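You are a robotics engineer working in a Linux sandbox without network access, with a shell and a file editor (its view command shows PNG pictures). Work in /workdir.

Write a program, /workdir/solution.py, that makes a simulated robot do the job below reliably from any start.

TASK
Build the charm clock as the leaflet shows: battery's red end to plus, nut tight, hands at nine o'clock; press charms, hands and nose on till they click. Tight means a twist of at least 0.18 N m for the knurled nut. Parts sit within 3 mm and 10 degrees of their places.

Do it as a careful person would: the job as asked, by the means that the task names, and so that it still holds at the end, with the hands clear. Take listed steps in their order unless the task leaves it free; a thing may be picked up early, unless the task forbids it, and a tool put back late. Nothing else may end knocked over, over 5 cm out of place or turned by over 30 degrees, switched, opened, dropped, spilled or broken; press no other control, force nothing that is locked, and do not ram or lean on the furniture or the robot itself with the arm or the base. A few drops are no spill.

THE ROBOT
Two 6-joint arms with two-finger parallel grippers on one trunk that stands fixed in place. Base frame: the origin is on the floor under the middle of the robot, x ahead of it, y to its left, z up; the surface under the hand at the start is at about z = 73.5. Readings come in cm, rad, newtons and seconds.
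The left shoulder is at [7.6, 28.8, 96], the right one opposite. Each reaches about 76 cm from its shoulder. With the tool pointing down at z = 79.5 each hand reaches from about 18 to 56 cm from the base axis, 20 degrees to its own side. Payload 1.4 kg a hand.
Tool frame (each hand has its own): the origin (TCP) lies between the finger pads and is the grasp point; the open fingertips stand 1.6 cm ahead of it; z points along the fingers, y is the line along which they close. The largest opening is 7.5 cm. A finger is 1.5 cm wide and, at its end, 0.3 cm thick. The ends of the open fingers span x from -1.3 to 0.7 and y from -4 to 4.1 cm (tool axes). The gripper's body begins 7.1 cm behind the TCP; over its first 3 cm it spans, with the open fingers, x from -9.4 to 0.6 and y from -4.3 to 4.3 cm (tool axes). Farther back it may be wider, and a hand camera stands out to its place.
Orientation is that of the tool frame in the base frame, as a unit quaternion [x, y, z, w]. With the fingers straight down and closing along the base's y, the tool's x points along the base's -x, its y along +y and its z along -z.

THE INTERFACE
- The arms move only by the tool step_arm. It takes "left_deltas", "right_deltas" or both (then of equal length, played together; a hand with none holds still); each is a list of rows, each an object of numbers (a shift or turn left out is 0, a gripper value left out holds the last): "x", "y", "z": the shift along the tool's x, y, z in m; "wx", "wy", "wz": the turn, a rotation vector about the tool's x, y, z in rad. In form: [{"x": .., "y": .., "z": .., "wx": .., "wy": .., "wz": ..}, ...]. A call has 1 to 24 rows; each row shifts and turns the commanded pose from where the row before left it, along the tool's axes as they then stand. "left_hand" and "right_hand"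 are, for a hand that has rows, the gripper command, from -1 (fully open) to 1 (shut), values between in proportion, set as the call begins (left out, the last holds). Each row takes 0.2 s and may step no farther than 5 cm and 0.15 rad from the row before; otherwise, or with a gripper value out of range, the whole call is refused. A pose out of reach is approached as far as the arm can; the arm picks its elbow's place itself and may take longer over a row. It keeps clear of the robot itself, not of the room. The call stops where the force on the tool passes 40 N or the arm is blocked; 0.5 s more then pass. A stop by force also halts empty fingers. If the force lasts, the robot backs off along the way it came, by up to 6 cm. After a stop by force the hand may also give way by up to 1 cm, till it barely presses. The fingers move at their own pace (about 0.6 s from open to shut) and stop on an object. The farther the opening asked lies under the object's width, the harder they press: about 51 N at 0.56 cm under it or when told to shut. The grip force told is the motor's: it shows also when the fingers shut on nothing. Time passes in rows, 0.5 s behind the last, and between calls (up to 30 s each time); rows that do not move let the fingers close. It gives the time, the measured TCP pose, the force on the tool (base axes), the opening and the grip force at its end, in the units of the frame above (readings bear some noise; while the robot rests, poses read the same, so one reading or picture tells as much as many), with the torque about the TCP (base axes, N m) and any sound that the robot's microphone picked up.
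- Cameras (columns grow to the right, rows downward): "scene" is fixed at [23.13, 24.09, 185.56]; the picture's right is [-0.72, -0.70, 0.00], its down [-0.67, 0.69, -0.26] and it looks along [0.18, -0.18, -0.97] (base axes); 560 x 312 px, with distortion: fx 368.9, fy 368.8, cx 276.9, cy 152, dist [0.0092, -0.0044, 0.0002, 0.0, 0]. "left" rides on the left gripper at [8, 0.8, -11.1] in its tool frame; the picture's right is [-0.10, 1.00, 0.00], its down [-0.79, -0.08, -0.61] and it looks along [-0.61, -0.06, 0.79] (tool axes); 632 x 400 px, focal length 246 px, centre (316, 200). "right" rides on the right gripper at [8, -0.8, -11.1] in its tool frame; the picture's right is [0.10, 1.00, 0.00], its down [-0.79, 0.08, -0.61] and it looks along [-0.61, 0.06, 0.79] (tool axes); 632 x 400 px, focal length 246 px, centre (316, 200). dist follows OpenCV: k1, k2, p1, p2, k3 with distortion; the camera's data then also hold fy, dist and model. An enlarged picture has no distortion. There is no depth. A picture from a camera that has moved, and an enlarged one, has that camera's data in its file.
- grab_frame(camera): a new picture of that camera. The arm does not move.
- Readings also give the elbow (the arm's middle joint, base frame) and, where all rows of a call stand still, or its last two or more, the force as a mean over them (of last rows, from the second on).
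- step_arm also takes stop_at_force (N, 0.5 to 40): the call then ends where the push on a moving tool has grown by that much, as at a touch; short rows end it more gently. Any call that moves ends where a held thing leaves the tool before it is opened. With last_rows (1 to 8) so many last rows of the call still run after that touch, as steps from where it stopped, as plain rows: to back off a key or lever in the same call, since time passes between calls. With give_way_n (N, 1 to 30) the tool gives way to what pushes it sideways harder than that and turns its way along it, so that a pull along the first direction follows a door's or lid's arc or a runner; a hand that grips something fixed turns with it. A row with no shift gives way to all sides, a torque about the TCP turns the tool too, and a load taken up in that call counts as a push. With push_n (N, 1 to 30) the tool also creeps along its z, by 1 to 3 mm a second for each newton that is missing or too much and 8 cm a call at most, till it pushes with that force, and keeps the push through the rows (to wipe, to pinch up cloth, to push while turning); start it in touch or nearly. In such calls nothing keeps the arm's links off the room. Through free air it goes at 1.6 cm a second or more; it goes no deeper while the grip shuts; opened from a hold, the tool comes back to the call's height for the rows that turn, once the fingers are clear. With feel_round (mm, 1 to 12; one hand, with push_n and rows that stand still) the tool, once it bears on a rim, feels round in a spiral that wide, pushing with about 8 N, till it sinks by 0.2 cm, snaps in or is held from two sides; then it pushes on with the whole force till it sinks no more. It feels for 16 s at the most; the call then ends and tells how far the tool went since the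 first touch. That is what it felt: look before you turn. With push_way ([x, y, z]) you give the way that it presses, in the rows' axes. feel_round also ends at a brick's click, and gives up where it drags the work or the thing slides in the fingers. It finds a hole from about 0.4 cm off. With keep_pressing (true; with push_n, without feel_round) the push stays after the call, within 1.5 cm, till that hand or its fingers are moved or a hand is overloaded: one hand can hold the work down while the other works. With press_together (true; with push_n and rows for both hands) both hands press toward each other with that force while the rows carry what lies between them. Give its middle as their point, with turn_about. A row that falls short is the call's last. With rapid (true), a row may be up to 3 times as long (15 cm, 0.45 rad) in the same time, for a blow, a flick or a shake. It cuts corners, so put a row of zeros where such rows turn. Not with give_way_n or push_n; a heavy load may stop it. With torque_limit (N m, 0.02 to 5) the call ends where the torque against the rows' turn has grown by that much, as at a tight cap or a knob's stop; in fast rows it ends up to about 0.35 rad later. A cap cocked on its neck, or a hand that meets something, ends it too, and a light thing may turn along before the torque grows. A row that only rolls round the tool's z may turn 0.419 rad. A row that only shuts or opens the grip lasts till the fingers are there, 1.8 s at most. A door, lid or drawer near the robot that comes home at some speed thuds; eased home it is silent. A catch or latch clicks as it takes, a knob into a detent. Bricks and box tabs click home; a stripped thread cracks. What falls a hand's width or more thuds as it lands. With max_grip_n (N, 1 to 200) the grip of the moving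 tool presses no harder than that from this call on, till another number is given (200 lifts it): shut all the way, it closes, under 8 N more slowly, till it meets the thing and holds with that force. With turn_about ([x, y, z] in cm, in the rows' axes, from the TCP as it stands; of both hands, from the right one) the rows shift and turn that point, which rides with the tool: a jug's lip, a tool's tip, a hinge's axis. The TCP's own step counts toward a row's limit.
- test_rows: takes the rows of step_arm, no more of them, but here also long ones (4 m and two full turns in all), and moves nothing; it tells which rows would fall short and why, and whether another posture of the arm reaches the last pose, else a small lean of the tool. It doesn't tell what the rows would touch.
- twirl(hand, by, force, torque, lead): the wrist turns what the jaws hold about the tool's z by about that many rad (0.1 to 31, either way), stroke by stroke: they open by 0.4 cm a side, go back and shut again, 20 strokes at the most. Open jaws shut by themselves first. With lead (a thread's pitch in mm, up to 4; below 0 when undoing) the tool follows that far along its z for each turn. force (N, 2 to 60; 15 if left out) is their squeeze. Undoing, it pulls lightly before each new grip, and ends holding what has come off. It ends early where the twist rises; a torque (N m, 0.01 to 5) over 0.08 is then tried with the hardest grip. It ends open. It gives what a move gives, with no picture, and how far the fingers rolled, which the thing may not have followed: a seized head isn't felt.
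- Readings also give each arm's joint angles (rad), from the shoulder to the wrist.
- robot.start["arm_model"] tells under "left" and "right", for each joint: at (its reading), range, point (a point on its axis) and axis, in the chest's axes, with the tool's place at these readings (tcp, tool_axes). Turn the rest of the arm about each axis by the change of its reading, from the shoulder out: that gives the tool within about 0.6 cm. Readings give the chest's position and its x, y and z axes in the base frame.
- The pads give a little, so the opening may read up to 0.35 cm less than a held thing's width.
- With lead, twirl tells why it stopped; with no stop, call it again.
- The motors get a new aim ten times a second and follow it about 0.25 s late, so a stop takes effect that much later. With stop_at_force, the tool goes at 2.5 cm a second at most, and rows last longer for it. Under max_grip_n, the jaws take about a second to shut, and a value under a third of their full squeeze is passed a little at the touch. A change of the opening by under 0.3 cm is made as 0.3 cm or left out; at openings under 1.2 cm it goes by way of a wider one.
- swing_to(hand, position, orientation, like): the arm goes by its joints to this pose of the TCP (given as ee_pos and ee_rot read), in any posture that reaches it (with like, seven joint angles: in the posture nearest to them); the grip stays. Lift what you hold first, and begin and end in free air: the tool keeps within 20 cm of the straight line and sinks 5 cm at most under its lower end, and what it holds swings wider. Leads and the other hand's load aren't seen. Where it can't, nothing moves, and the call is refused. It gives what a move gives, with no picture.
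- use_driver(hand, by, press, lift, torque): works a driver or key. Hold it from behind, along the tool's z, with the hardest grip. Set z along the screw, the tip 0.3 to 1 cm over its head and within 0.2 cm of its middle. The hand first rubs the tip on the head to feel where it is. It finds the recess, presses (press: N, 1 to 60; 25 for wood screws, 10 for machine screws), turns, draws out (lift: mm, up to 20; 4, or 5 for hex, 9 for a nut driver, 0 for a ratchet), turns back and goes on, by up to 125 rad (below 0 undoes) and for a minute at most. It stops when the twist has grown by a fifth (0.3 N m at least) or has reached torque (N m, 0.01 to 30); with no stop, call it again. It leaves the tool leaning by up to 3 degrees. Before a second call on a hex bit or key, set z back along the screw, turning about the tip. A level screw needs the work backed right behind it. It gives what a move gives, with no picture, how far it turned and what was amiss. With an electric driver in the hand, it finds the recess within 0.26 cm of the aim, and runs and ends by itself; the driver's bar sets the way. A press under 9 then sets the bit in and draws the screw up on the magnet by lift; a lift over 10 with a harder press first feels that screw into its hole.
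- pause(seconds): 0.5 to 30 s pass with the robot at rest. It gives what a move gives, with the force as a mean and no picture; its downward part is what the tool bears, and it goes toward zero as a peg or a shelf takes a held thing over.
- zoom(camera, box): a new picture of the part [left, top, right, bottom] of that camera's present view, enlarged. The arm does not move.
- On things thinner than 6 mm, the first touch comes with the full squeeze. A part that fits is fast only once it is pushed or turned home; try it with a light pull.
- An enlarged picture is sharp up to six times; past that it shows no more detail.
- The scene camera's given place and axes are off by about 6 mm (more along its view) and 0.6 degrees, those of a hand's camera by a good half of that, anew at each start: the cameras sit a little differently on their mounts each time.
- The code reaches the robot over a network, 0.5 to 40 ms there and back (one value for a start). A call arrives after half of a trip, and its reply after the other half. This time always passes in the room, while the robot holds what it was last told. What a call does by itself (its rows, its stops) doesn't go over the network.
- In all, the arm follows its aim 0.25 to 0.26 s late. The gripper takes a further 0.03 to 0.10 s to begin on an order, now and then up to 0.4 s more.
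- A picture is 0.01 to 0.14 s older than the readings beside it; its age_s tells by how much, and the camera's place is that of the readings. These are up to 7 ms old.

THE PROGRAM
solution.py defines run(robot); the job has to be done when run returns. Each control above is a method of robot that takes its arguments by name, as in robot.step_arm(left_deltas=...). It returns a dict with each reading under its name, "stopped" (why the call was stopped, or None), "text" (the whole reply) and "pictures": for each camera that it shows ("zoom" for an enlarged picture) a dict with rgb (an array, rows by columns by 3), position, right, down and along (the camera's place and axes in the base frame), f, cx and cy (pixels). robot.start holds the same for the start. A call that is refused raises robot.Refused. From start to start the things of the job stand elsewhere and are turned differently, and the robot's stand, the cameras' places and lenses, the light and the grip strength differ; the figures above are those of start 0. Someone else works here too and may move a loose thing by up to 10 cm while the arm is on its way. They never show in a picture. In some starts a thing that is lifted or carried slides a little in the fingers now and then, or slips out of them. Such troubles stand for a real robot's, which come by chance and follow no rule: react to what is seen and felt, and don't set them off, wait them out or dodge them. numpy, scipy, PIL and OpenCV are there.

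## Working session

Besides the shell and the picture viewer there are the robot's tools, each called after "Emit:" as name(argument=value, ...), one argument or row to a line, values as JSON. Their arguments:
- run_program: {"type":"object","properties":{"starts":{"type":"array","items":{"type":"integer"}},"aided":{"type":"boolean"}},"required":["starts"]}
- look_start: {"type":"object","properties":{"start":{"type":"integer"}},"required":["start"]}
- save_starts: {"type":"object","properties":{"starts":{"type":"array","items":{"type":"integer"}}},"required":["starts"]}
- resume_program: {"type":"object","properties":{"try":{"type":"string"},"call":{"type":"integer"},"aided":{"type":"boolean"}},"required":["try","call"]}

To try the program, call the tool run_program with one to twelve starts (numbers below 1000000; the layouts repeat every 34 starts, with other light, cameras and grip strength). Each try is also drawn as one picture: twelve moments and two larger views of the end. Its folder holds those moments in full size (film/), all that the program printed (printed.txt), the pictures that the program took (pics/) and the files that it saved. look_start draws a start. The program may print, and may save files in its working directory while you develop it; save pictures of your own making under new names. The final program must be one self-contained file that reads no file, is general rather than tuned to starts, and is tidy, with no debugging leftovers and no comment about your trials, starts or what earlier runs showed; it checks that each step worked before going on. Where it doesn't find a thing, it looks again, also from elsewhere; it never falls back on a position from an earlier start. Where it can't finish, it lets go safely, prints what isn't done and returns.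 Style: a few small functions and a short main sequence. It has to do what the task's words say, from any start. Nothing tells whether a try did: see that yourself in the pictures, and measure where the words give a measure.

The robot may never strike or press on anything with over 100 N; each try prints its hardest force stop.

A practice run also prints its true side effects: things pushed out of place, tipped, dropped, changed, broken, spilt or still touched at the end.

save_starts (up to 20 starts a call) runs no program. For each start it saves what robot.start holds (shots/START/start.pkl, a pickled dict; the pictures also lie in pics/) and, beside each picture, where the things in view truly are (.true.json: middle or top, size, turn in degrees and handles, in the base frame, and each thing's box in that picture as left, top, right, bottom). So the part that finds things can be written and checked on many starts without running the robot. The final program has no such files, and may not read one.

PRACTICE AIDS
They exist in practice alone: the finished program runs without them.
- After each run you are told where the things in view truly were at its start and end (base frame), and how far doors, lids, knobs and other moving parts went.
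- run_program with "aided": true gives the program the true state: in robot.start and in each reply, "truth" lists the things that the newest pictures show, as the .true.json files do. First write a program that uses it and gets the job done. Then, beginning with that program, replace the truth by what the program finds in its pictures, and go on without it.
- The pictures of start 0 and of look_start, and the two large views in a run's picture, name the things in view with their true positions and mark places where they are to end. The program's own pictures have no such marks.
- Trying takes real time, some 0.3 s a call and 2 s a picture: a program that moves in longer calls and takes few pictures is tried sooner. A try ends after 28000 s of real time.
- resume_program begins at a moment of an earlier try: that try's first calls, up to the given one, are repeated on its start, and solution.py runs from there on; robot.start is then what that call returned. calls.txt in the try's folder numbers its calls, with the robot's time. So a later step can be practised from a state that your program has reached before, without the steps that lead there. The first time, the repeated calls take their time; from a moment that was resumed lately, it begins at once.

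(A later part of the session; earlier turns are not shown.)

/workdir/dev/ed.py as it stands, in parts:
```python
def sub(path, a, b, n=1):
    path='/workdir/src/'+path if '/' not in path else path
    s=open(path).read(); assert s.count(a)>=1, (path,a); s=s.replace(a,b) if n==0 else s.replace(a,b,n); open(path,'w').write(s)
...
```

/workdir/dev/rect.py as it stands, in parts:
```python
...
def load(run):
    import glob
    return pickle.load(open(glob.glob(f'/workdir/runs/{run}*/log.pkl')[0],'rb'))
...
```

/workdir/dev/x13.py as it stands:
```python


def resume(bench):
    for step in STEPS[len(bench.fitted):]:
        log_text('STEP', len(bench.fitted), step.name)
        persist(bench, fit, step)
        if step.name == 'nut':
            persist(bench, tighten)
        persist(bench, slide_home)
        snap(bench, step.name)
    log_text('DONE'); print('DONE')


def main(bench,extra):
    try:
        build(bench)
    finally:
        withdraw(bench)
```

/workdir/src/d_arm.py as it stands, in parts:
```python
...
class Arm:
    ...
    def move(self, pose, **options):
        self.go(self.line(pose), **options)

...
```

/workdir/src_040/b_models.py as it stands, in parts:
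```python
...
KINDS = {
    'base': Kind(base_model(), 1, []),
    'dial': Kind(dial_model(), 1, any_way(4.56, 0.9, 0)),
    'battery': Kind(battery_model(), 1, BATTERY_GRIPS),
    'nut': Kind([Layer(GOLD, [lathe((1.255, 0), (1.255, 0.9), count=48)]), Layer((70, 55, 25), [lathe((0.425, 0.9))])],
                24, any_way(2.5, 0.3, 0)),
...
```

```bash
cd /workdir; cat src/f_bench.py src/g_plan.py
```

```text
# ---------------------------------------------------------------- what lies where

def lookouts(arm, more_swing=0, more_roll=0):
    """Poses from which an arm's camera covers its half of the table, from ever more sides. Angles are in degrees."""
    side = np.sign(arm.shoulder[1, 3])
    for swing, roll in ((-11, 11), (-38, 0), (16, 0)):
        for lift, bend, dip in ((35, 62, 83), (16, 93, 83), (46, 47, 72)):
            yield forward(arm.shoulder, np.radians([swing * side + more_swing, lift, bend, dip, 0, roll * side + more_roll]))


class Bench:
    """The two arms, and what is known of the things on the table."""

    def __init__(self, robot):
        self.arms = [Arm(robot, 'left'), Arm(robot, 'right')]
        self.base, self.home, self.load, self.tight = None, None, None, False
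        self.loose, self.fitted, self.tried, self.upset = [], [], [], set()
        self.dice = np.random.default_rng(0)

    @property
    def dial_on(self):
        return any(thing.name == 'dial' for thing in self.fitted)

    def use(self, arm):
        for other in self.arms:
            if other is not arm:
                other.park()

    def set_up(self):
        """Finds the base, calibrates both arms on it and looks the table over."""
        self.use(self.arms[0])
        base = self.find_base(self.arms[0])
        for arm in self.arms:
            self.use(arm)
            calibrate(arm, base, arm is self.arms[0])
            for pose in list(lookouts(arm))[:3]:
                self.scan(arm, pose, ['dial', *SMALL_PARTS])
        self.base, self.home = base, base.pose

    def find_base(self, arm):
        for pose in lookouts(arm):
            arm.travel(pose)
            tag('find')  # DBG
            base = find_large(arm.look(), 'base')
            if base:
                return base
        raise Trouble('the base is not to be seen')

    def scan(self, arm, pose, names):
        self.use(arm)
        arm.travel(pose, opening=WIDE_OPEN)
        tag('tile')  # DBG
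        if 'dial' in names and not self.known('dial'):
            self.loose += filter(None, [find_large(arm.look(), 'dial')])
        width, height = arm.size / 2
        for left in (0, width / 2, width):
            self.notice(arm.look(box=[left, 0, left + width, height]), set(names) - {'dial'})

    def kinds(self, names):
        """The kinds to look for. After a mishap, a part may lie any way up."""
        return [kind for kind in KINDS if kind in names or part_of(kind) in self.upset.intersection(names)]

    def screen(self, picture):
        """Marks the clock, with a little room round it, as hiding the mat in this picture."""
        if self.base:
            picture.screens += moved(self.base.model + self.clock(), self.base.pose @ np.diag([1.03, 1.03, 1, 1]))
        return picture

    def notice(self, picture, names):
        for thing in spot(self.screen(picture), self.kinds(names)):
            rivals = [other for other in self.loose if thing.overlaps(other)]
            if all(thing.score > other.score or self.surplus(thing.part) < 0 < self.surplus(other.part) for other in rivals):
                self.loose = [other for other in self.loose if other not in rivals] + [thing]

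    def look_around(self, arm, place, name):
        """Looks for a thing that is not where it was: at once from here, then from above that place."""
        self.notice(arm.look(), [name])
        for pose in list(viewpoints(arm, np.r_[place[:2], TABLE], 2)):
            arm.travel(pose, opening=WIDE_OPEN)
            tag('around')  # DBG
            if name == 'dial':
                self.loose += filter(None, [None if self.known(name) else find_large(arm.look(), name)])
            else:
                self.notice(arm.look(place + prism(oval(13), 0)), [name])

    def look_on_clock(self, arm, name):
        """Looks for a thing that may have fallen on the clock."""
        self.use(arm)
        place = next(step.place for step in STEPS if step.name == name)
        level = DIAL_SEAT + DIAL_FACE if self.dial_on else BASE_TOP
        places = np.vstack([prism(oval(7.5, count=9), level), [[0, 0, max(level, DIAL_SEAT)], place[:3, 3]]])
        for pose in list(viewpoints(arm, self.base.pose[:3, 3], 3)):
            arm.travel(pose, opening=WIDE_OPEN)
            self.locate(arm, reach=1.2)
            tag('onclock')  # DBG
            picture, clock = arm.look(around(self.base, 4)), moved(self.clock(), self.base.pose)
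            even, _, view = against_mat(picture)
            even = erased(picture, even, clock)
            fits = [identify(picture, even, view, name, place, 3.5, LEANING, 0.3, behind=clock) for place in carry(self.base.pose, places)]
            fitted = [Thing(thing.name, self.base.pose @ thing.pose) for thing in self.fitted if thing.name == name]
            best = max(fits, key=lambda fit: fit.score * (not any(map(fit.overlaps, fitted + self.known(name)))))
            log_text('on clock', name, best.share, best.likeness, (inv(self.base.pose) @ best.pose)[:3, 3], np.degrees(lean_of(best.pose)))  # DBG
            if best.share > 0.55 and best.score > 0.8:
                return self.loose.append(best)

    def known(self, name):
        """The best seen loose things of a name, as many as are still needed."""
        things = sorted((thing for thing in self.loose if thing.part == name), key=lambda thing: -thing.score)
        return things[:len(things) - self.surplus(name)]

    def surplus(self, name):
        """How many more things of a name seem to lie about than are still needed."""
        return sum(thing.part == name for thing in self.loose) - sum(step.name == name for step in STEPS[len(self.fitted):])

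    def find(self, name):
        """The loose things of a name. If none is known, the arms search the table."""
        for rounds in (slice(3), slice(3, None)):
            for arm in self.arms[::-1]:
                for pose in list(lookouts(arm, *self.dice.uniform(-8, 8, 2)))[rounds]:
                    if not self.known(name):
                        self.scan(arm, pose, [name])
        for arm in self.arms:
            if not self.known(name) and name != 'dial':
                self.look_on_clock(arm, name)
        return self.known(name)

    def bears(self, thing):
        """Whether a loose thing lies on the clock."""
        return thing.pose[2, 3] > TABLE + 0.7 and apart(thing.pose, self.base.pose) < 11 + thing.radius

    def resting(self, thing):
        """A loose thing's pose, set level on the table unless it lies on the clock."""
        return thing.pose if self.bears(thing) else flat(*thing.pose[:2, 3], TABLE, yaw_of(thing.pose))

    def close_up(self, arm, thing, margin):
        """A picture of a loose thing, what shows behind it, and how far it may lie from where it was seen."""
        picture = arm.look(around(thing, margin))
        return (picture, moved(self.clock(), self.base.pose), LEANING) if self.bears(thing) else (self.screen(picture), (), LYING)

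    def confirm(self, arm, thing):
        """Looks at a loose thing from close by and corrects its pose. Tells whether it is still there."""
        tag('hover')  # DBG
        picture, behind, spread = self.close_up(arm, thing, 2)
        even, _, view = against_mat(picture)
        place, reach = np.r_[thing.middle[:2], thing.pose[2, 3] if behind else TABLE], 0.6 if behind or thing.radius > 9 else 0.25
        matched = identify(picture, erased(picture, even, behind), view, thing.name, place, 2, spread, reach, behind=behind)
        refitted = Thing(thing.name, *refine(picture, thing.model, thing.pose, spread, 2 * reach, behind))
        seen = max(matched, refitted, key=lambda fit: fit.share + 0.1 * (fit is matched))
        log_text('hover', thing.name, matched.share, matched.likeness, refitted.share, (seen.middle - thing.middle), np.degrees(wrap(yaw_of(seen.pose) - yaw_of(thing.pose))), 'z', seen.pose[2, 3] - TABLE)  # DBG
        others = [] if seen.share > 0.7 or behind else filter(seen.overlaps, spot(picture, self.kinds(SMALL_PARTS)))
        others = [other for other in others if other.name != thing.name and other.share > seen.share + 0.2]
        self.loose += others
        if others: log_text('MISTAKEN', others[0].name, others[0].share)  # DBG
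        if others or seen.share < 0.4:
            return False
        thing.pose = min(seen.turns(), key=lambda pose: norm(pose[:3, :3] - thing.pose[:3, :3]))
        return True

    def clock(self):
        """A model of the clock as far as it is built. What may sit a little off its place is not traced."""
        layers, things = ([], self.fitted[1:]) if self.dial_on else (list(self.base.model), self.fitted)
        for thing in things:
            layers += [layer._replace(traced=layer.traced and thing.name == 'dial') for layer in thing.layers]
        stacked = [points_of(thing.layers)[:, 2].max() for thing in self.fitted if not thing.pose[:2, 3].any()]
        return layers + (shaft_model(max(stacked)) if stacked else [])

    def locate(self, arm, before=(), reach=0.6):
        """Corrects the clock's pose from where the hand is, as the base may slide. Tells whether it was seen."""
        prior = flat(*self.base.pose[:2, 3], TABLE, yaw_of(self.base.pose))
        for widen in (1, 2.5):
            tag('clock')  # DBG
            picture = arm.look(around(self.base, 1.5))
            pose, share = refine(picture, self.clock(), prior, (0.6, 0.6, 0.25, 0.01, 0.01, 0.06), reach * widen,
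                                 before=[*before, *picture.screens], start=self.base.pose)
            log_text('clock', share, untwist(inv(self.base.pose) @ pose) * [1, 1, 1, 57.3, 57.3, 57.3], 'z', pose[2, 3] - TABLE)  # DBG
            if share > 0.5:
                self.base.pose = pose
                return True
            arm.wait()
        return False

    def keep_track(self, arm, before=(), reach=1.2):
        if not self.locate(arm, before, reach):
            raise Trouble('the clock has moved')

    def find_clock(self, arm):
        """Looks for the clock from high above, wherever it may have got to."""
        self.use(arm)
        for pose in list(viewpoints(arm, self.base.pose[:3, 3], 4)):
            arm.travel(pose, opening=WIDE_OPEN)
            if self.locate(arm, reach=1.2):
                return
            seen = find_large(arm.look(), 'dial' if self.dial_on else 'base', level=DIAL_SEAT * self.dial_on)
            if seen:
                self.base.pose = flat(*seen.pose[:2, 3], TABLE, yaw_of(seen.pose))
                if self.locate(arm, reach=1.5):
                    return
        raise Trouble('the clock is not to be seen')

    def relief(self, without, additions=()):
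        lying = [layer for thing in self.loose if thing is not without for layer in thing.layers]
        return Relief(moved([*self.clock(), *additions], self.base.pose), lying)


class Relief:
    """A map of how high things stand, and a second one that leaves a wide berth round the clock."""
    CELL, CORNER, SHAPE = 0.2, np.array([0, -80]), (450, 800)

    def __init__(self, clock, others):
        clock, others = self.draw(clock), self.draw(others)
        self.heights = cv2.dilate(np.maximum(clock, others), np.ones((3, 3), np.uint8))
        self.berth = cv2.dilate(clock + (clock > TABLE), cv2.getStructuringElement(cv2.MORPH_ELLIPSE, (9, 9)))

    def draw(self, layers):
        heights = np.full(self.SHAPE, TABLE, np.float32)
        for piece in sorted((piece for layer in layers for piece in layer.pieces), key=lambda piece: piece[:, 2].max()):
            cv2.fillConvexPoly(heights, cv2.convexHull(np.array(self.cells(piece)[::-1]).T.copy()), float(piece[:, 2].max()))
        return heights

    def cells(self, points):
        cells = np.clip(np.round((points[..., :2] - self.CORNER) / self.CELL), 0, np.subtract(self.SHAPE, 1))
        return tuple(np.moveaxis(cells.astype(np.int32), -1, 0))

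    def blocked(self, points, heights):
        """For each set of points: the share that lies below a map."""
        return (points[..., 2] < heights[self.cells(points)] + 0.1).mean(-1)

    def free_spots(self, radius):
        """Places on the mat, within easy reach, that have nothing standing within that radius."""
        room = ndimage.distance_transform_edt(self.heights <= TABLE) * self.CELL
        places = np.array([(x, y, TABLE) for x in range(24, 54, 2) for y in range(-36, 46, 2)])
        rooms, spots = np.minimum(room[self.cells(places)], places[:, 0] - BEAM_FRONT), []
        for index in np.argsort(-np.minimum(rooms, radius + 3) + 0.01 * norm(places[:, :2] - [32, 5], axis=1)):
            if rooms[index] > radius and all(norm(places[index] - spot) > 7 for spot in spots):
                spots.append(places[index])
        return spots[:12]


# ---------------------------------------------------------------- choosing a hold

# A hold: the tool's pose in the part's frame, the part's width between the jaws, a cost, and whether it serves for fitting.
Hold = namedtuple('Hold', 'tool width cost exact')
# A move: with which arm and hold to take a thing, where to bring it, and whether that is its place on the clock.
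Move = namedtuple('Move', 'cost thing arm hold stop final')
DETOUR, CRAMPED = 1.0, 20


def tool_on(grip, pitch):
    """The tool's pose in a part's frame for a grip. Slanted fingers touch with a corner, so they are set a little ahead."""
    tool, ahead = pointing(grip.heading, pitch), np.interp(pitch, [-0.5, -0.1, 0.2, 0.4, 0.95], [-0.4, 0, 0, 0.15, 0.35])
    height = grip.tip - carry(tool, hand_points(0))[:, 2].min()
    return shift(*carry(flat(grip.x, grip.y, 0, grip.heading), [ahead, 0, 0])[:2] - carry(tool, PAD)[:2], height) @ tool


def holds_on(name, tried=()):
    """All holds on a kind of part. Those near one that was tried before cost more."""
    holds = []
    for pitch in np.radians([*range(-30, 50, 6), 51, 54]):
        for grip in KINDS[name].grips:
            tool = tool_on(grip, pitch)
            repeats = sum(norm((tool - other.tool)[:3, :3]) < 0.5 for other in tried)
            cost = grip.cost + (3 if pitch > -0.15 else 12) * (pitch - 0.05) ** 2 + 0.5 * max(repeats - 1, 0)
            holds.append(Hold(tool, grip.width, cost, grip.cost < 3))
    return holds


def sight_lines(arm, tools):
    """Points between the camera, as it hovers over each of these poses, and the near side of what lies there."""
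    near, camera = carry(tools, [[1.3, -1, 1], [1.3, 1, 1]]), carry(tools, [arm.lens[:3, 3]]) + [0, 0, HOVER]
    return np.concatenate([near + share * (camera - near) for share in np.linspace(0.15, 0.9, 12)], axis=1)


def strain(arm, poses, holds, relief, gap):
    """For each pose of a part and each hold: how awkward that is for an arm; infinite where it cannot be done.

    The gap is what the fingers need to open. With a wide one the part is on the table, and the clock must be well away.
    """
    tools = np.reshape(poses, (-1, 1, 4, 4)) @ np.array([hold.tool for hold in holds])
    margin = np.minimum(arm.margin(tools), arm.margin(shift(z=HOVER) @ tools))
    result = np.where(margin > 0.03, np.interp(margin, [0.03, 0.13, 0.25], [4, 0.6, 0]), np.inf)
    for index, hold in enumerate(holds):
        able = np.flatnonzero(result[:, index] < np.inf)
        if len(able):
            narrow, wide = (carry(tools[able, index], hand_points(hold.width + room)) for room in (gap, gap + 0.8))
            cost = 0.5 * (relief.blocked(wide, relief.heights) > 0)
            if gap > 0.5:
                share = relief.blocked(wide, relief.berth) + relief.blocked(sight_lines(arm, tools[able, index]), relief.heights)
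                cost += CRAMPED * ((share > 0) + 3 * share)
            result[able, index] += np.where(relief.blocked(narrow, relief.heights) > 0, np.inf, cost)
    return result


def best_holds(arm, poses, holds, relief, gap, extra=0):
    """The cheapest holds for a part in any of its equal poses: cost, hold and pose of each."""
    costs = strain(arm, poses, holds, relief, gap) + [hold.cost for hold in holds] + extra
    return [(costs[:, index].min(), holds[index], poses[costs[:, index].argmin()])
            for index in np.argsort(costs.min(0)) if costs[:, index].min() < np.inf]


def tipping_holds(arm, thing, stops, holds, relief):
    """The cheapest holds for tipping a fallen thing by nearly a quarter turn, over a stop where that can be done again."""
    tip = turn(0, -1.4 * np.sin(KINDS[thing.name].grips[0].heading))
    tip = shift(z=0.2 - carry(tip, points_of(thing.model))[:, 2].min()) @ tip
    leaning = [hold for hold in holds if hold.tool[2, 0] < -0.7]
    return best_holds(arm, stops @ tip, leaning, relief, 1.0, strain(arm, stops, leaning, relief, 1.0)) if stops else []


def route(bench, thing, goal, direct=True):
    """The cheapest next move toward the goal, or for a fallen thing toward lying upright.

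    Where no single hold suits both ends, the thing is first set down on a free spot, turned to suit the next hold.
    """
    relief, room, holds = bench.relief(thing), bench.relief(thing, FINISHED), holds_on(thing.name, bench.tried)
    exact = [hold for hold in holds if hold.exact]
    stops = [flat(*spot, yaw) for spot in room.free_spots(thing.radius + 1.5) for yaw in np.radians(np.arange(0, 360, 15))]
    picks = {arm: best_holds(arm, [bench.resting(thing)], holds, relief, 1.0) for arm in bench.arms}
    fits = {arm: tipping_holds(arm, thing, stops, exact, relief) if thing.fallen
            else best_holds(arm, Thing(thing.name, goal).turns(), exact, relief, 0.4) for arm in bench.arms}
    moves = [Move(cost + other, thing, arm, hold, pose, not thing.fallen) for arm in bench.arms for cost, hold, _ in picks[arm]
             for other, same, pose in fits[arm] if direct and same is hold]
    if stops and min((move.cost for move in moves), default=np.inf) > DETOUR:
        onward = np.full(len(stops), np.inf)
        for arm in bench.arms:
            if fits[arm]:
                costs, chosen, _ = zip(*fits[arm][:20])
                onward = np.minimum(onward, (strain(arm, stops, chosen, room, 1.0) + costs + [hold.cost for hold in chosen]).min(1))
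        for arm in bench.arms:
            if picks[arm]:
                costs, chosen, _ = zip(*picks[arm][:30])
                total = 0.5 * (strain(arm, stops, chosen, relief, 1.0) + costs) + onward[:, None] + DETOUR
                total += 0.005 * np.array([[apart(stop, thing.pose)] for stop in stops])
                stop, index = np.unravel_index(total.argmin(), total.shape)
                moves.append(Move(total.min(), thing, arm, chosen[index], stops[stop], False))
    return min(moves, key=lambda move: move.cost, default=Move(np.inf, thing, *[None] * 4))


def hemmed_in(bench, thing):
    """Whether the finished clock would keep both hands from a thing, or hide it from their cameras."""
    relief, holds = bench.relief(thing, FINISHED), holds_on(thing.name)
    return all(cost > CRAMPED for arm in bench.arms for cost, _, _ in best_holds(arm, [bench.resting(thing)], holds, relief, 1.4))
```

```bash
cd /workdir; cat src/h_handle.py src/i_fit.py src/j_main.py
```

```text
# ---------------------------------------------------------------- picking up and putting down

class Load:
    """A thing between an arm's fingers, with its pose in the tool frame."""

    def __init__(self, arm, thing, grasp):
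        self.arm, self.thing, self.grasp = arm, thing, grasp

    @property
    def pose(self):
        return self.arm.pose @ self.grasp

    @property
    def layers(self):
        return moved(self.thing.model, self.pose)

    @property
    def gone(self):
        return self.arm.opening < 0.6

    @property
    def tips(self):
        """The fingertips' height above the thing's underside."""
        return carry(inv(self.grasp), hand_points(0))[:, 2].min()

    def tool_at(self, pose, above=0.0):
        return shift(z=above) @ pose @ inv(self.grasp)

    def height(self, pose):
        return self.pose[2, 3] - pose[2, 3]

    def check(self, behind=()):
        """Looks at how the thing sits in the fingers, where it may have turned or slid."""
        if self.gone:
            raise Trouble(f'the {self.thing.part} slipped out')
        tag('held')  # DBG
        prior, model = self.pose, self.thing.model
        picture = self.arm.look(around(Thing(self.thing.name, prior), 0.7))
        fits = [refine(picture, model, prior, (0.3, 0.3, 0.15, 0.015, 0.015, 0.15), 0.4, behind)]
        if fits[0][1] < 0.55:
            guesses = [shift(*slide * self.arm.pose[:3, 0]) @ prior @ turn(2, yaw) for slide in (0, -0.5, 0.5) for yaw in (0, -0.3, 0.3)]
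            fits += [refine(picture, model, guess, (0.4, 0.4, 0.25, 0.06, 0.06, 0.2), 0.5, behind) for guess in guesses]
        pose, share = max(fits, key=lambda fit: fit[1] + 0.1 * (fit is fits[0]))
        log_text('held', self.thing.name, [round(fit[1], 2) for fit in fits], untwist(inv(prior) @ pose) * [1, 1, 1, 57.3, 57.3, 57.3], self.arm.opening)  # DBG
        if share > 0.25:
            self.grasp = inv(self.arm.pose) @ pose
        return share > 0.25

    def let_go(self, gap):
        self.arm.relax()
        self.arm.grip(min(self.arm.opening + gap, WIDE_OPEN))
        self.arm.lift()

    def put_down(self, stop):
        """Sets the thing down on the table. From a tipped stop it settles into its next stance."""
        self.arm.travel(self.tool_at(stop, 1.2))
        self.check()
        if self.height(stop) < 2.7:
            self.arm.follow(self.arm.line(self.tool_at(stop, -0.15)), least=4)
        if self.height(stop) > 1.5:
            raise Trouble(f'the {self.thing.part} cannot be set down')
        pose, kind = self.pose, KINDS[self.thing.name]
        if self.thing.fallen and lean_of(stop) > 1:
            self.thing.name, pose = kind.tips_to, pose @ kind.stance @ inv(KINDS[kind.tips_to].stance)
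        self.thing.pose = flat(*pose[:2, 3], TABLE, yaw_of(pose))
        log_text('put', self.pose[:3, 3] - stop[:3, 3], self.arm.reply[self.arm.side + '_contact_force'])  # DBG
        self.let_go(1.3)


def take_hold(bench, move):
    """Brings the open fingers round a thing until a picture shows them well placed, and shuts them.

    Returns None if the thing is not held as planned.
    """
    thing, arm, hold = move.thing, move.arm, move.hold
    opening, aim = min(hold.width + 1.4, WIDE_OPEN), np.zeros(3)
    for attempt in range(7):
        arm.come_down(shift(*aim) @ thing.pose @ hold.tool, opening=opening)
        aim -= 0.4 * np.clip(arm.miss(thing.pose @ hold.tool), -0.3, 0.3)
        tag('round')  # DBG
        picture, behind, spread = bench.close_up(arm, thing, 0.8)
        pose, share = refine(picture, thing.model, thing.pose, np.divide(spread, 2), 0.4, behind)
        log_text('   round', share, 'by reading', arm.miss(thing.pose @ hold.tool), 'seen', arm.miss(pose @ hold.tool))  # DBG
        if share > 0.35:
            thing.pose = pose
        miss = norm(arm.miss(thing.pose @ hold.tool) / [0.5, 0.5, 0.14 + 0.015 * attempt])
        if miss < 1:
            break
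        arm.lift()
        if miss > 5 or attempt == 6:
            return None
    grasp = inv(arm.pose) @ thing.pose
    load = Load(arm, thing, shift(y=inv(hold.tool)[1, 3] - grasp[1, 3]) @ grasp)
    arm.shut()
    log_text('gripped', arm.opening, hold.width, arm.miss(thing.pose @ hold.tool), arm.reply[arm.side + '_grip_force'])  # DBG
    if not load.gone and (not hold.exact or abs(arm.opening + 0.1 - hold.width) < 0.45):
        seen = load.check(behind)
        log_text('   grasp error', (inv(load.grasp) - hold.tool)[:3] @ np.r_[PAD, 1], 'tips', load.tips)  # DBG
        reaches = arm.margin(load.tool_at(move.stop)) > min(arm.margin(move.stop @ hold.tool) - 0.03, 0.12)
        if not move.final or seen and reaches and load.tips > KINDS[thing.name].least_tip:
            return load
    return load.let_go(opening - arm.opening)


def pick_up(bench, move):
    """Takes a thing off the table. Returns None if it has to be looked at again first."""
    thing, arm, hold = move.thing, move.arm, move.hold
    bench.tried.append(hold)
    bench.use(arm)
    arm.travel(shift(z=HOVER) @ thing.pose @ hold.tool, opening=min(hold.width + 2, WIDE_OPEN))
    before = thing.pose
    if not bench.confirm(arm, thing):
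        bench.loose.remove(thing)
        bench.look_around(arm, before[:3, 3], thing.part)
        return None
    if norm(untwist(inv(before) @ thing.pose) * [1, 1, 1, 0, 0, 5]) > 1.5 or arm.margin(bench.resting(thing) @ hold.tool) < 0.02:
        return None
    bench.load = take_hold(bench, move)
    if bench.load:
        arm.lift()
    return bench.load


def next_move(bench, things, goal, direct=True):
    move = min((route(bench, thing, goal, direct) for thing in things), key=lambda move: move.cost - move.thing.score)
    if move.arm: log_text('route', move.thing.name, move.thing.pose[:2, 3], move.cost, move.arm.side, 'final' if move.final else move.stop[:2, 3], 'pitch', np.degrees(np.arcsin(-move.hold.tool[2, 0])), 'width', move.hold.width)  # DBG
    return move if move.cost < np.inf else None


def slide_clock(bench, goal):
    """Takes the clock by the dial's muzzle and slides it over the mat to a pose. Returns the arm that did it."""
    seat, relief = shift(z=DIAL_SEAT), bench.relief(None)
    holds = [hold._replace(width=hold.width + 0.8) for hold in holds_on('dial', bench.tried)]
    choices = [(cost - 20 * min(arm.margin(goal @ seat @ hold.tool), 0.25), arm, hold) for arm in bench.arms
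               for cost, hold, _ in best_holds(arm, [bench.base.pose @ seat], holds, relief, 0.4)]
    if not choices:
        raise Trouble('the clock is out of reach')
    _, arm, hold = min(choices, key=lambda choice: choice[0])
    bench.use(arm)
    arm.travel(shift(z=HOVER) @ bench.base.pose @ seat @ hold.tool, opening=hold.width + 0.8)
    bench.keep_track(arm)
    arm.come_round(bench.base.pose @ seat @ hold.tool)
    arm.shut()
    load = Load(arm, bench.base, inv(arm.pose) @ bench.base.pose)
    log_text('slide', goal[:2, 3], arm.side, arm.opening, np.degrees(np.arcsin(-hold.tool[2, 0])))  # DBG
    if abs(arm.opening - 4.5) < 0.4:
        arm.follow(arm.line(load.tool_at(goal)), stride=1, rest=3)
    bench.base.pose = load.pose
    log_text('slid', load.pose[:2, 3], arm.reply[arm.side + '_contact_force'])  # DBG
    load.let_go(1.6)
    bench.keep_track(arm)
    return arm


def uncover(bench, name, things):
    """Slides the clock away from a thing that it hems in, or else from under one of the dial's ears, and looks there."""
    home = bench.home[:3, 3]
    hidden = things[0].middle if things else home + [8, np.copysign(8, bench.base.pose[1, 3] - home[1]), 0]

    def merit(way):
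        return norm(home + way - hidden) - sum(norm(home + way - thing.middle) < 10 + thing.radius for thing in bench.loose)

    if norm(hidden - home) < 18:
        way = max(prism(oval(10, count=12), 0)[3:10], key=merit)
        bench.look_around(slide_clock(bench, shift(*way) @ bench.home), hidden, name)


def slide_home(bench):
    """Brings the clock back to where it stood at first, if it has got far from there."""
    if bench.dial_on and (apart(bench.base.pose, bench.home) > 3 or abs(yaw_of(inv(bench.home) @ bench.base.pose)) > 0.3):
        slide_clock(bench, bench.home)


def fetch(bench, step):
    """Takes up a step's part in a hold that suits its place. Returns the load and that place, turned to suit."""
    for _ in range(14):
        things = bench.find(step.name)
        move = things and next_move(bench, things, bench.base.pose @ step.place)
        if not move:
            bench.loose = [thing for thing in bench.loose if thing not in things]
            if step.name in bench.upset and bench.dial_on:
                uncover(bench, step.name, things)
            bench.upset.add(step.name)
            raise Trouble(f'no {step.name} is to be seen within reach')
        load = pick_up(bench, move)
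        if load and move.final:
            return load, inv(bench.base.pose) @ move.stop
        if load:
            load.put_down(move.stop)
            bench.load = None
    raise Trouble(f'the {step.name} could not be taken up')


def bring_near(bench, step):
    """Moves the step's parts that would be hard to get at beside the finished clock."""
    for _ in range(6):
        things = [thing for thing in bench.known(step.name) if hemmed_in(bench, thing)]
        move = things and next_move(bench, things, bench.base.pose @ step.place, direct=False)
        if not move:
            return
        load = pick_up(bench, move)
        if load:
            load.put_down(move.stop)
            bench.load = None


def set_aside(bench):
    """Raises the hands, and sets down on a free spot what one of them still holds."""
    for arm in bench.arms:
        if arm.pose[2, 3] < CRUISE:
            arm.relax()
            if arm.follow([arm.raised(arm.joints, height) for height in np.linspace(arm.pose[2, 3], CRUISE, 6)], least=2):
                arm.move(shift(x=3) @ arm.pose)
    load = bench.load
    if load and not load.gone:
        relief = bench.relief(load.thing, FINISHED)
        stops = [flat(*spot, yaw_of(load.pose) + yaw) for spot in relief.free_spots(load.thing.radius + 1.5) for yaw in (0, -0.8, 0.8)]
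        hold, chance = Hold(inv(load.grasp), load.arm.opening, 0, False), bench.dice.uniform(0, 0.3, (len(stops), 1))
        choices = stops and best_holds(load.arm, stops, [hold], relief, 1.0, chance)
        load.put_down(choices[0][2] if choices else load.thing.pose)
        bench.load = None


def recover(bench):
    """After a mishap: frees the hands, looks for what has slipped, and finds the clock anew."""
    if bench.load:
        bench.upset.add(bench.load.thing.part)
    set_aside(bench)
    load, bench.load = bench.load, None
    if load:
        name, place, count = load.thing.part, load.pose[:3, 3], len(bench.known(load.thing.part))
        bench.loose.remove(load.thing)
        bench.look_around(load.arm, place, name)
        if len(bench.known(name)) < count and name != 'dial':
            bench.look_on_clock(load.arm, name)
    if bench.base and not any(map(bench.bears, bench.known('dial'))):
        bench.find_clock(bench.arms[0])


# ---------------------------------------------------------------- fitting the parts

TOUCH, PRESSES, NUT_PUSH, TIGHT = 3, (8, 16, 22), 7, 0.36


def lower(load, goal, step):
    """Lowers a load in short moves, each aimed anew, until it is down or does not yield to a light push."""
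    arm, stalls, push = load.arm, 0, 0
    arm.move(load.tool_at(goal, step.entry + 0.4), least=4)
    report('near', load, goal)  # DBG
    for _ in range(20):
        height = load.height(goal)
        if stalls < 2:
            arm.follow(arm.line(load.tool_at(goal, max(height - 0.7, step.rest - 0.35))), push, least=5)
        else:
            push = TOUCH
            arm.press(push)
        report('down', load, goal)  # DBG
        stalls = stalls + 1 if load.height(goal) > height - 0.2 else 0
        if load.gone or load.height(goal) < step.rest + 0.1 or stalls == 3:
            break
    if stalls < 3:
        arm.press(TOUCH)


def press_home(arm):
    """Presses harder and harder until it clicks."""
    for push in PRESSES:
        if not arm.clicked:
            arm.press(push)
            log_text('   press', push, arm.reply[arm.side + '_contact_force'], arm.clicked)  # DBG


def seat(bench, load, place, step):
    """Brings a load down on its place and presses it home. Where it does not go in, it is lifted and aimed anew.

    The click may come as late as the start of that lift; the hand then goes back down, as the clock hangs on the part.
    The dial hides the shaft from the camera, so its aim goes round the expected place instead.
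    A part that has had a mishap and will not click is taken to be face down, which may look just the same.
    """
    arm, blind, aim, refusals = load.arm, step.name == 'dial', np.zeros(2), 0
    arm.travel(load.tool_at(bench.base.pose @ place, step.entry + 1.5))
    for attempt in range(9):
        if not blind:
            bench.keep_track(arm, load.layers, 0.6)
        load.check(moved(bench.clock(), bench.base.pose))
        if load.tips < KINDS[step.name].least_tip - 0.02 * max(6 - attempt, 0):
            raise Trouble(f'the {step.name} has slid too deep between the fingers')
        arm.clicked = False
        lower(load, shift(*aim) @ bench.base.pose @ place, step)
        report('touch', load, bench.base.pose @ place)  # DBG
        if not blind:
            bench.locate(arm, load.layers)
        miss = (load.pose - bench.base.pose @ place)[:3, 3]
        log_text('   MISS', step.name, arm.side, 'aim', aim * 10, 'miss', miss * 10, 'tips', load.tips)  # DBG
        entered = not load.gone and miss[2] < step.rest + 0.5 and norm(miss[:2]) < step.slack
        if entered and step.clicks:
            press_home(arm)
        arm.press(0)
        down = arm.pose
        if arm.clicked or entered and not step.clicks:
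            return
        arm.lift(max(step.entry - miss[2], 0) + 4.5)
        if arm.clicked:
            return arm.move(down, least=4, rest=3)
        refusals += entered
        if refusals == 3:
            break
        arm.move(load.tool_at(bench.base.pose @ place, max(step.entry, miss[2]) + 1.5), least=2, rest=2)
        aim = oval(0.3, count=7)[3 * attempt % 7] * (attempt > 0) if blind else aim - 0.5 * np.clip(miss[:2], -0.2, 0.2)
    if refusals == 3 and f'{step.name}, face down' in bench.kinds([step.name]):
        load.thing.name += ', face down'
    raise Trouble(f'the {step.name} does not go on')


def nut_strokes(bench):
    """The arm with the best stroke round the shaft, and its tool's poses relative to the nut's seat."""
    axis, choices = bench.base.pose @ shift(z=DIAL_SEAT + MUZZLE_TOP), []
    for arm in bench.arms:
        outward = np.arctan2(*(axis - arm.shoulder)[1::-1, 3])
        for pitch in np.arange(0.1, 0.7, 0.05):
            tools = np.array([tool_on(Grip(heading, 0, 0, 0, 0.3, 0), pitch) for heading in outward + np.arange(2, -2, -0.06)])
            margins = arm.margin(shift(*axis[:3, 3]) @ tools)
            for least in (0.2, 0.1):
                runs, count = ndimage.label(margins > least)
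                if count:
                    stroke = tools[runs == np.bincount(runs[runs > 0]).argmax()]
                    choices.append((min(len(stroke), 45) - 40 * pitch + 500 * least * (len(stroke) > 12), arm, stroke))
    if not choices:
        raise Trouble('the nut is out of reach')
    return max(choices, key=lambda choice: choice[0])[1:]


def screw(arm, tools, slow):
    """Turns the gripped nut through these poses, leaning on it so that the clock stays put.

    Once the twist has grown it goes on in a few short steps. Returns how many of these are left, or None when the nut is tight.
    """
    done = 0
    while done < len(tools) - 1 and arm.opening > 2:
        part = tools[done + 1:done + (2 if slow else 22)]
        stopped = arm.follow(list(inverse(arm.shoulder, part)), NUT_PUSH, rest=2 if slow else 0, least=3 if slow else 1,
                             **({} if slow else {'torque_limit': 0.12}))
        log_text('screw', slow, arm.torque, (arm.pose @ np.r_[PAD, 1] - tools[0] @ np.r_[PAD, 1])[:3], np.degrees(yaw_of(arm.pose @ turn(1, np.pi))), arm.opening, arm.reply[arm.side + '_contact_force'][2], stopped)  # DBG
        if slow and arm.torque > TIGHT:
            return None
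        slow = 3 if stopped or arm.torque > 0.13 else max(slow - 1, 0)
        done = max(done + 1, norm(tools[:, :3, :3] - arm.pose[:3, :3], axis=(1, 2)).argmin())
    return slow


def nut_gap(bench, arm):
    """How far the camera sees the nut above its seat."""
    bench.keep_track(arm)
    dial, nut = (Thing(thing.name, bench.base.pose @ thing.pose) for thing in bench.fitted[1:3])
    tag('nut')  # DBG
    picture = arm.look(around(nut, 1.5))
    pose, _ = refine(picture, nut.model, nut.pose, (0.05, 0.05, 0.5, 0.005, 0.005, 0.01), 0.4, dial.layers,
                     moved(shaft_model(5.9), bench.base.pose) + picture.screens)
    log_text('nut gap', (pose - nut.pose)[2, 3], _)  # DBG
    return (pose - nut.pose)[2, 3]


def tighten(bench):
    """Screws the nut down stroke by stroke until the twist shows that it is tight."""
    arm, tools = nut_strokes(bench)
    bench.use(arm)
    slow = 0
    for stroke in range(1500 // len(tools)):
        axis = shift(*carry(bench.base.pose, [0, 0, DIAL_SEAT + MUZZLE_TOP]))
        if stroke:
            back = norm(tools[:, :3, :3] - arm.pose[:3, :3], axis=(1, 2)).argmin()
            arm.follow(list(inverse(arm.shoulder, shift(z=1.2) @ axis @ tools[back::-1][::-2][::-1])), rest=3)
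        else:
            arm.travel(shift(z=1.2) @ axis @ tools[0], opening=4.2)
        bench.keep_track(arm)
        axis = shift(*carry(bench.base.pose, [0, 0, DIAL_SEAT + MUZZLE_TOP]))
        arm.come_round(axis @ tools[0])
        arm.grip(0)
        if abs(arm.opening - 2.45) < 0.25:
            level = shift(z=(arm.pose - axis @ tools[0])[2, 3])
            log_text('nut grip', arm.opening, (arm.pose - axis @ tools[0])[:3, 3])  # DBG
            arm.press(NUT_PUSH)
            slow = screw(arm, level @ axis @ tools, slow)
        arm.relax()
        arm.grip(4.2)
        if slow is None:
            arm.lift()
            if nut_gap(bench, arm) > 0.25:
                raise Trouble('the nut has stuck above its seat')
            bench.tight = True
            return
    raise Trouble('the nut does not get tight')


def fit(bench, step):
    """Does one step of the leaflet."""
    load, place = fetch(bench, step)
    seat(bench, load, place, step)
    bench.load = None
    bench.loose.remove(load.thing)
    bench.fitted.append(Thing(step.name, place))
    load.let_go(0.8)
    bench.locate(load.arm, reach=1.2)
    tag('after'); load.arm.look(around(Thing(step.name, bench.base.pose @ place), 1))  # DBG
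    log_text('truth', [(t['centre'], t['foot_top_z'], t['yaw'], t['tilt']) for t in load.arm.robot.last.get('truth', []) if step.name in t['name'] and norm(t['centre'][:2] - (bench.base.pose @ place)[:2, 3]) < 4], (bench.base.pose @ place)[:3, 3], np.degrees(yaw_of(bench.base.pose @ place)))  # DBG


# ---------------------------------------------------------------- the job

ATTEMPTS = 8


def persist(bench, action, *arguments):
    """Does something, and after a mishap sorts things out and tries again."""
    bench.tried = []
    for attempt in range(ATTEMPTS):
        try:
            if attempt:
                recover(bench)
            return action(bench, *arguments)
        except Exception:
            log_text('TROUBLE', sys.exc_info()[1] if sys.exc_info()[0] is Trouble else 'Error ' + traceback.format_exc())  # DBG
            bench.tried += bench.tried[-1:]
            if attempt == ATTEMPTS - 1:
                raise


def build(bench):
    if bench.base: return resume(bench)  # DBG
    persist(bench, Bench.set_up)
    snap(bench, 'setup'); log_text('LOOSE', sorted(t.name for t in bench.loose))  # DBG
    for step in STEPS[2:]:
        persist(bench, bring_near, step)
    snap(bench, 'near'); return resume(bench)  # DBG
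    for step in STEPS:
        persist(bench, fit, step)
        if step.name == 'nut':
            persist(bench, tighten)
        persist(bench, slide_home)


def withdraw(bench):
    """Lets go of what is held and takes both hands out of the way."""
    set_aside(bench)
    for arm in bench.arms:
        arm.park()


def run(robot):
    bench = Bench(robot)
    try:
        build(bench)
        print('The clock is built.')
    except Exception as trouble:
        left = [step.name for step in STEPS[len(bench.fitted):]]
        print(f'Stopped, as {trouble}. Not done:', ', '.join(['tightening the nut'] * (not bench.tight) + left))
    for _ in range(ATTEMPTS):
        try:
            return withdraw(bench)
        except Exception as trouble:
            print(f'The hands are not clear yet, as {trouble}.')
```

```bash
cd /workdir; cat dev/dbg.py; cat dev/sum.sh; cat dev/ed.py
```

```text
import pickle, sys, time, traceback
TAG = ['']
CALLS = [0]
def tag(t): TAG[0] = t
class Counted:
    def __init__(self, robot): self._r = robot; self.start = robot.start; self.Refused = robot.Refused; self.last = robot.start
    def __getattr__(self, name):
        f = getattr(self._r, name)
        def call(**kw):
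            CALLS[0] += 1
            self.last = f(**kw)
            return self.last
        return call
def log(kind, arm, **kw):
    e = dict(kind=kind, call=CALLS[0], tag=TAG[0], side=arm.side, reading=arm.reading, offsets=arm.offsets, pose=arm.pose, lens=arm.lens, opening=arm.opening, truth=arm.robot.last.get('truth'), **kw)
    if kind == 'pic':
        d = dict(kw['data']); d['rgb'] = cv2.imencode('.png', d['rgb'][..., ::-1])[1]; e['data'] = d
    else:
        e['reply'] = {k: v for k, v in arm.reply.items() if k != 'pictures'}
        extra = [l for l in arm.reply['text'].split('\n') if not l.startswith(('time', 'left_', 'right_', 'chest', 'stops so far', 'heard')) and 'joints allow' not in l]
        if any(l.strip() for l in extra): log_text('   >>', ' | '.join(l for l in extra if l.strip())[:400])
    with open('log.pkl', 'ab') as f: pickle.dump(e, f)
np.set_printoptions(precision=2, suppress=True, linewidth=170)
def log_text(*a):
    with open('text.txt', 'a') as f: print(f'[{CALLS[0]}]', *[round(float(x), 2) if isinstance(x, (float, np.floating)) else x for x in a], file=f)
def report(label, load, goal):
    arm = load.arm; log_text('  ', label, (untwist(inv(goal) @ load.pose) * [10, 10, 10, 57.3, 57.3, 57.3]).round(1), 'F', arm.reply[arm.side + '_contact_force'], arm.reply.get('heard') or '')
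def freeze(x):
    if isinstance(x, Thing): return ('Thing', x.name, x.pose, x.share, x.likeness)
    if isinstance(x, list): return [freeze(y) for y in x]
    return x
def thaw(x):
    if isinstance(x, tuple) and len(x) == 5 and isinstance(x[0], str) and x[0] == 'Thing': return Thing(*x[1:])
    if isinstance(x, list): return [thaw(y) for y in x]
    return x
def snap(bench, label, **extra):
    arms = [{k: ({a: b for a, b in v.items() if a != 'pictures'} if k == 'reply' else v) for k, v in arm.__dict__.items() if k != 'robot'} for arm in bench.arms]
    state = dict(call=CALLS[0], arms=arms, bench={k: freeze(v) for k, v in bench.__dict__.items() if k not in ('arms', 'tried', 'dice')}, extra={k: freeze(v) for k, v in extra.items()})
    pickle.dump(state, open(f'state_{CALLS[0]}.pkl', 'wb')); log_text('SNAP', label)
def restore(robot, state):
    CALLS[0] = state['call']
    bench = Bench.__new__(Bench); bench.load = None; bench.tried = []; bench.dice = np.random.default_rng(0); bench.tight = False; bench.upset = set(); bench.__dict__.update({k: thaw(v) for k, v in state['bench'].items()}); bench.arms = []
    for d in state['arms']:
        arm = Arm.__new__(Arm); arm.load = np.zeros(6); arm.clicked = False; arm.torque = 0; arm.__dict__.update(d); arm.robot = robot; bench.arms.append(arm)
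    if not hasattr(bench, 'home'): bench.home = bench.base.pose
    for t in bench.fitted:
        if t.pose[2, 3] > 50: t.pose = [s.place for s in STEPS if s.name == t.name][0]
    return bench, {k: thaw(v) for k, v in state['extra'].items()}
def run(robot):
    robot = Counted(robot)
    try:
        if 'STATE' in globals():
            import base64
            bench, extra = restore(robot, pickle.loads(base64.b64decode(STATE)))
        else:
            bench, extra = Bench(robot), None
        main(bench, extra)
    except Exception:
        log_text(traceback.format_exc()); print(traceback.format_exc().strip().split("\n")[-1][:150])
#!/bin/bash
# sum.sh runprefix
cd /workdir/runs
for r in $(ls -d $1_start* | sort -V); do echo -n "== $r: "; grep -E "TROUBLE|STEP|>>|DONE|Error" $r/text.txt | grep -v -E "torque grew|shut on nothing" | sed -E 's/stopped in row [0-9]+ \((l|r)[a-z]+ hand\)://; s/; the commanded.*//; s/\(the readings.*//; s/ +/ /g' | grep -v "met something" | awk '/STEP/{printf "%s%s ",$1,substr($4,1,3); next}{printf "{%s} ",substr($0,1,60)}'; echo; done
def sub(path, a, b, n=1):
    path='/workdir/src/'+path if '/' not in path else path
    s=open(path).read(); assert s.count(a)>=1, (path,a); s=s.replace(a,b) if n==0 else s.replace(a,b,n); open(path,'w').write(s)
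def between(path, a, b, new):
    path='/workdir/src/'+path if '/' not in path else path
    s=open(path).read(); i=s.index(a); j=s.index(b,i) if b else len(s); open(path,'w').write(s[:i]+new+s[j:])
```

```bash
cd /workdir; dev/sum.sh 040 | cut -c1-700; ls runs/040_start78/ | grep state | sort -V | tr '\n' ' '; ls runs/037_start39/ | grep state | sort -V | tr '\n' ' '; cat /tmp/pit2.py
```

```text
== 040_start9: [104]bat [149]dia [183]nut [472]gre [523]blu [549]yel [587]red [632]hea [679]hea {[700] >> the arm was blocked} [706]hea [732]hea [795]sta [892]sta {[946] >> the arm was blocked} {[994] >> the arm was blocked} {[996] TROUBLE the star does not go on} [1048]sta [1086]sta [1132]hou [1198]min [1227]nos {[1264] DONE} 
== 040_start17: [129]bat [182]dia [211]nut [397]gre [485]blu [524]yel [551]red [640]hea {[652] >> the held thing left the tool} [751]hea [789]hea [828]hea [875]sta [921]sta [980]sta [1025]sta [1084]hou [1146]min [1195]nos {[1232] DONE} 
== 040_start42: [102]bat [152]dia [198]nut [417]gre [458]blu [485]yel [521]red [548]hea [589]hea [641]hea [706]hea [750]sta [856]sta [887]sta [915]sta [958]hou [988]min [1034]nos {[1073] DONE} 
== 040_start69: [99]bat [142]dia [170]nut [369]gre [445]blu [491]yel [519]red [573]hea [600]hea [625]hea [661]hea [722]sta [755]sta [792]sta [871]sta [913]hou [962]min [1023]nos {[1047] DONE} 
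== 040_start71: [82]bat {[111] >> the held thing left the tool} {[226] TROUBLE no battery is to be seen within reach} {[325] TROUBLE no battery is to be seen within reach} {[424] TROUBLE no battery is to be seen within reach} {[523] TROUBLE no battery is to be seen within reach} {[622] TROUBLE no battery is to be seen within reach} {[722] TROUBLE no battery is to be seen within reach} {[822] TROUBLE no battery is to be seen within reach} 
== 040_start73: [124]bat [175]dia [205]nut [437]gre [484]blu [526]yel [570]red [629]hea [664]hea [691]hea [730]hea [767]sta [858]sta [886]sta [914]sta [1009]hou [1063]min [1124]nos {[1149] DONE} 
== 040_start74: [107]bat [154]dia [186]nut [375]gre [436]blu [479]yel [533]red [578]hea [626]hea [666]hea [693]hea [751]sta [807]sta [853]sta [880]sta [956]hou [1006]min [1036]nos {[1062] DONE} 
== 040_start75: [80]bat {[116] >> the held thing left the tool} [149]dia [179]nut {[234] >> the held thing left the tool} [448]gre [503]blu {[578] TROUBLE the blue bear has slid too deep between the fi} [614]yel [731]red [777]hea [815]hea [850]hea [884]hea [933]sta [1028]sta [1056]sta [1089]sta [1137]hou [1203]min {[1234] >> the held thing left the tool} [1302]nos {[1353] DONE} 
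== 040_start78: [120]bat [164]dia [219]nut [450]gre [506]blu [533]yel [580]red {[673] TROUBLE the clock has moved} {[678] TROUBLE the red bear cannot be set down} {[683] >> the force on the tool passed its limit at 45 N } {[683] TROUBLE the red bear cannot be set down} {[688] >> the force on the tool passed its limit at 42 N } {[688] TROUBLE the red bear cannot be set down} {[693] >> the force on the tool passed its limit at 44 N } {[693] TROUBLE the red bear cannot be set down} {[698] >> the force on the tool passed its limit at 44 N } {[698] TROUBLE the red bear cannot be set down} [796]hea [835]hea [861]hea {[876] TROUBLE the clock has moved} {[928] TROUBLE the clock has moved} {[978] TRO
== 040_start81: [104]bat [147]dia [177]nut [383]gre [419]blu [456]yel [486]red [534]hea [561]hea [591]hea [617]hea [678]sta [706]sta [773]sta [832]sta [924]hou [1000]min [1052]nos {[1077] DONE} 
== 040_start82: [83]bat [139]dia [185]nut [426]gre [473]blu [533]yel [610]red [636]hea [662]hea [691]hea [729]hea [756]sta [795]sta [844]sta [926]sta [952]hou [1000]min [1055]nos {[1080] DONE} 
== 040_start83: [81]bat [141]dia [173]nut {[192] >> the held thing left the tool} [396]gre [456]blu [503]yel [548]red [631]hea [703]hea [730]hea [760]hea [820]sta [846]sta [911]sta [944]sta [1018]hou [1047]min [1097]nos {[1122] DONE} 
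state_85.pkl state_120.pkl state_164.pkl state_219.pkl state_450.pkl state_506.pkl state_533.pkl state_580.pkl state_796.pkl state_835.pkl state_861.pkl state_81.pkl state_129.pkl state_178.pkl state_215.pkl state_427.pkl state_476.pkl state_514.pkl state_558.pkl state_585.pkl state_631.pkl state_679.pkl state_714.pkl state_748.pkl state_891.pkl state_948.pkl state_981.pkl import glob,re,collections,numpy as np
S=collections.defaultdict(list); Z=collections.Counter(); N=collections.Counter()
for f in glob.glob('runs/03[3-9]_start*/text.txt')+glob.glob('runs/04*_start*/text.txt'):
    n=0;name=None;final=False
    for l in open(f):
        m=re.search(r'route (.*?) \[.*pitch (-?[\d.]+) width ([\d.]+)',l)
        if m: pitch=float(m[2]); name=m[1].split()[-1]; n=0; w=float(m[3]); final='final' in l
        m=re.search(r'gripped ([\d.]+)',l)
        if m:
            o=float(m[1]); N[name,pitch>20]+=1; Z[name,pitch>20]+=o<0.6
        if 'MISS' in l: n+=1
        if n and ('truth' in l or 'TROUBLE' in l):
            S[name,w].append((o,n if 'truth' in l else -n,pitch)); n=0
for k in sorted(S):
    a=np.array(S[k]); med=np.median(a[:,0]); odd=abs(a[:,0]-med)>0.07
    print(k,len(a),'med',med,'tries',abs(a[~odd,1]).mean().round(2),'fail',(a[~odd,1]<0).sum(),'odd',[(float(x),int(y),int(z)) for x,y,z in a[odd]][:14])
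print({k:(Z[k],N[k]) for k in sorted(N)})
```

```bash
cd /workdir; python /tmp/pit2.py | cut -c1-400; grep -n -E "^\[(6[0-7][0-9])\]" runs/040_start78/text.txt | grep -E "MISS|press|TROUBLE|clock|route|gripped" | cut -c1-200 | head -40
```

```text
('battery', 1.38) 35 med 1.29 tries 1.03 fail 0 odd []
('bear', 2.4) 4 med 2.235 tries 1.25 fail 0 odd []
('bear', 3.17) 132 med 3.11 tries 1.52 fail 2 odd []
('dial', 4.56) 35 med 4.5 tries 1.82 fail 0 odd [(4.35, -9, -6), (4.43, 1, 6), (4.35, 2, -6), (4.36, 1, 0), (4.33, 1, 0), (4.35, 1, -6), (4.36, 1, 0)]
('hand', 1.48) 64 med 1.37 tries 1.27 fail 0 odd []
('heart', 2.4) 135 med 2.33 tries 1.62 fail 5 odd []
('nose', 1.74) 32 med 1.64 tries 1.53 fail 0 odd []
('nut', 2.5) 34 med 2.41 tries 1.12 fail 0 odd [(2.49, 1, 0)]
('star', 2.85) 135 med 2.73 tries 1.5 fail 2 odd [(2.55, 1, 18), (2.53, 2, 24), (2.64, -5, 18), (2.49, -3, 24), (2.6, 1, 30), (2.52, 8, 18), (2.52, 1, 24), (2.52, 1, 18), (2.54, 2, 18), (2.63, 1, 24), (2.55, -8, 30)]
{('270', True): (0, 3), ('90', True): (0, 2), ('battery', False): (0, 39), ('battery', True): (0, 29), ('bear', False): (0, 171), ('bear', True): (1, 56), ('dial', False): (0, 37), ('dial', True): (0, 1), ('down', False): (0, 2), ('down', True): (1, 7), ('hand', False): (0, 63), ('hand', True): (15, 71), ('heart', False): (0, 119), ('heart', True): (4, 65), ('nose', False): (0, 22), ('nose', True)
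326:[609] gripped 3.1 3.17 [-0.04  0.2   0.02] 53.6
329:[613] clock 0.97 [-0.09 -0.   -0.08  0.03  0.18  0.17] z -0.05
337:[620] clock 0.99 [ 0.04 -0.11 -0.06 -0.2  -0.11 -0.06] z -0.11
338:[620]    MISS red bear left aim [0. 0.] miss [-2.32  3.28  2.81] tips 0.61
339:[624] clock 0.99 [-0.06  0.13  0.05  0.19  0.05 -0.02] z -0.06
346:[630] clock 0.98 [ 0.11 -0.14 -0.08 -0.23 -0.07 -0.12] z -0.14
347:[630]    MISS red bear left aim [ 1. -1.] miss [3.06 0.58 2.41] tips 0.66
348:[634] clock 0.98 [-0.08  0.26  0.13  0.33  0.06  0.12] z -0.01
355:[641] clock 0.99 [ 0.04 -0.15 -0.13 -0.3  -0.05 -0.06] z -0.14
356:[641]    MISS red bear left aim [ 0.   -1.29] miss [-2.16  1.32  2.25] tips 0.65
357:[645] clock 0.98 [-0.02  0.11  0.09  0.17  0.06 -0.01] z -0.05
365:[652] clock 0.98 [-0.09 -0.07 -0.1  -0.07  0.18 -0.06] z -0.16
366:[652]    MISS red bear left aim [ 1.   -1.95] miss [ 2.87 -2.92  2.38] tips 0.66
367:[656] clock 0.99 [ 0.1   0.11  0.16  0.15 -0.16  0.19] z 0.0
374:[663] clock 0.99 [-0.05 -0.11 -0.16 -0.18 -0.01 -0.12] z -0.15
375:[663]    MISS red bear left aim [ 0.   -0.95] miss [-1.63  0.38  2.22] tips 0.65
376:[664]    press 8 [-2.3, 1.8, 13.3] False
377:[665]    press 16 [-0.4, 0.6, 21.6] False
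378:[666]    press 22 [-1.0, 1.5, 26.3] False
379:[670] clock 0.21 [ 0.07  0.16  0.27 -0.05 -0.2   0.3 ] z 0.12
380:[672] clock 0.22 [ 0.01  0.22  0.34 -0.05 -0.2   0.06] z 0.18
381:[673] TROUBLE the clock has moved
383:[678] TROUBLE the red bear cannot be set down
```

```bash
cd /workdir/dev; python - <<'E'
from ed import *
sub('h_handle.py',"""        if not move.final or seen and reaches and load.tips > KINDS[thing.name].least_tip:
""","""        square = arm.opening > hold.width - 0.16 - 0.03 * len(bench.tried)
        if not move.final or seen and reaches and square and load.tips > KINDS[thing.name].least_tip:
""")
E
cd /workdir; dev/mk.sh dev/x13.py 037_start39 981 && echo ok; grep -E "STEP|TROUBLE|DONE|slid" runs/039_start39/text.txt | head -20
```

```text
ok
[981] STEP 14 star
[1089] slide [-4.5  -7.79  0.  ] left 4.52 18.0
[1090] slid [-3.81 -5.63  0.  ] [0.3, 5.7, 1.6]
[1099] TROUBLE no star is to be seen within reach
[1208] slide [-0.69 13.43  0.  ] left 4.52 18.0
[1209] slid [-3.9   5.93  0.  ] [1.2, -3.1, -1.0]
[1218] TROUBLE no star is to be seen within reach
[1320] slide [ 3.9  -5.93 -0.  ] left 4.52 -6.0
[1321] slid [-0.37  0.68  0.  ] [-3.6, 3.2, 0.5]
[1325] STEP 15 hour hand
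[1375] STEP 16 minute hand
[1452] STEP 17 nose
[1478] DONE
```

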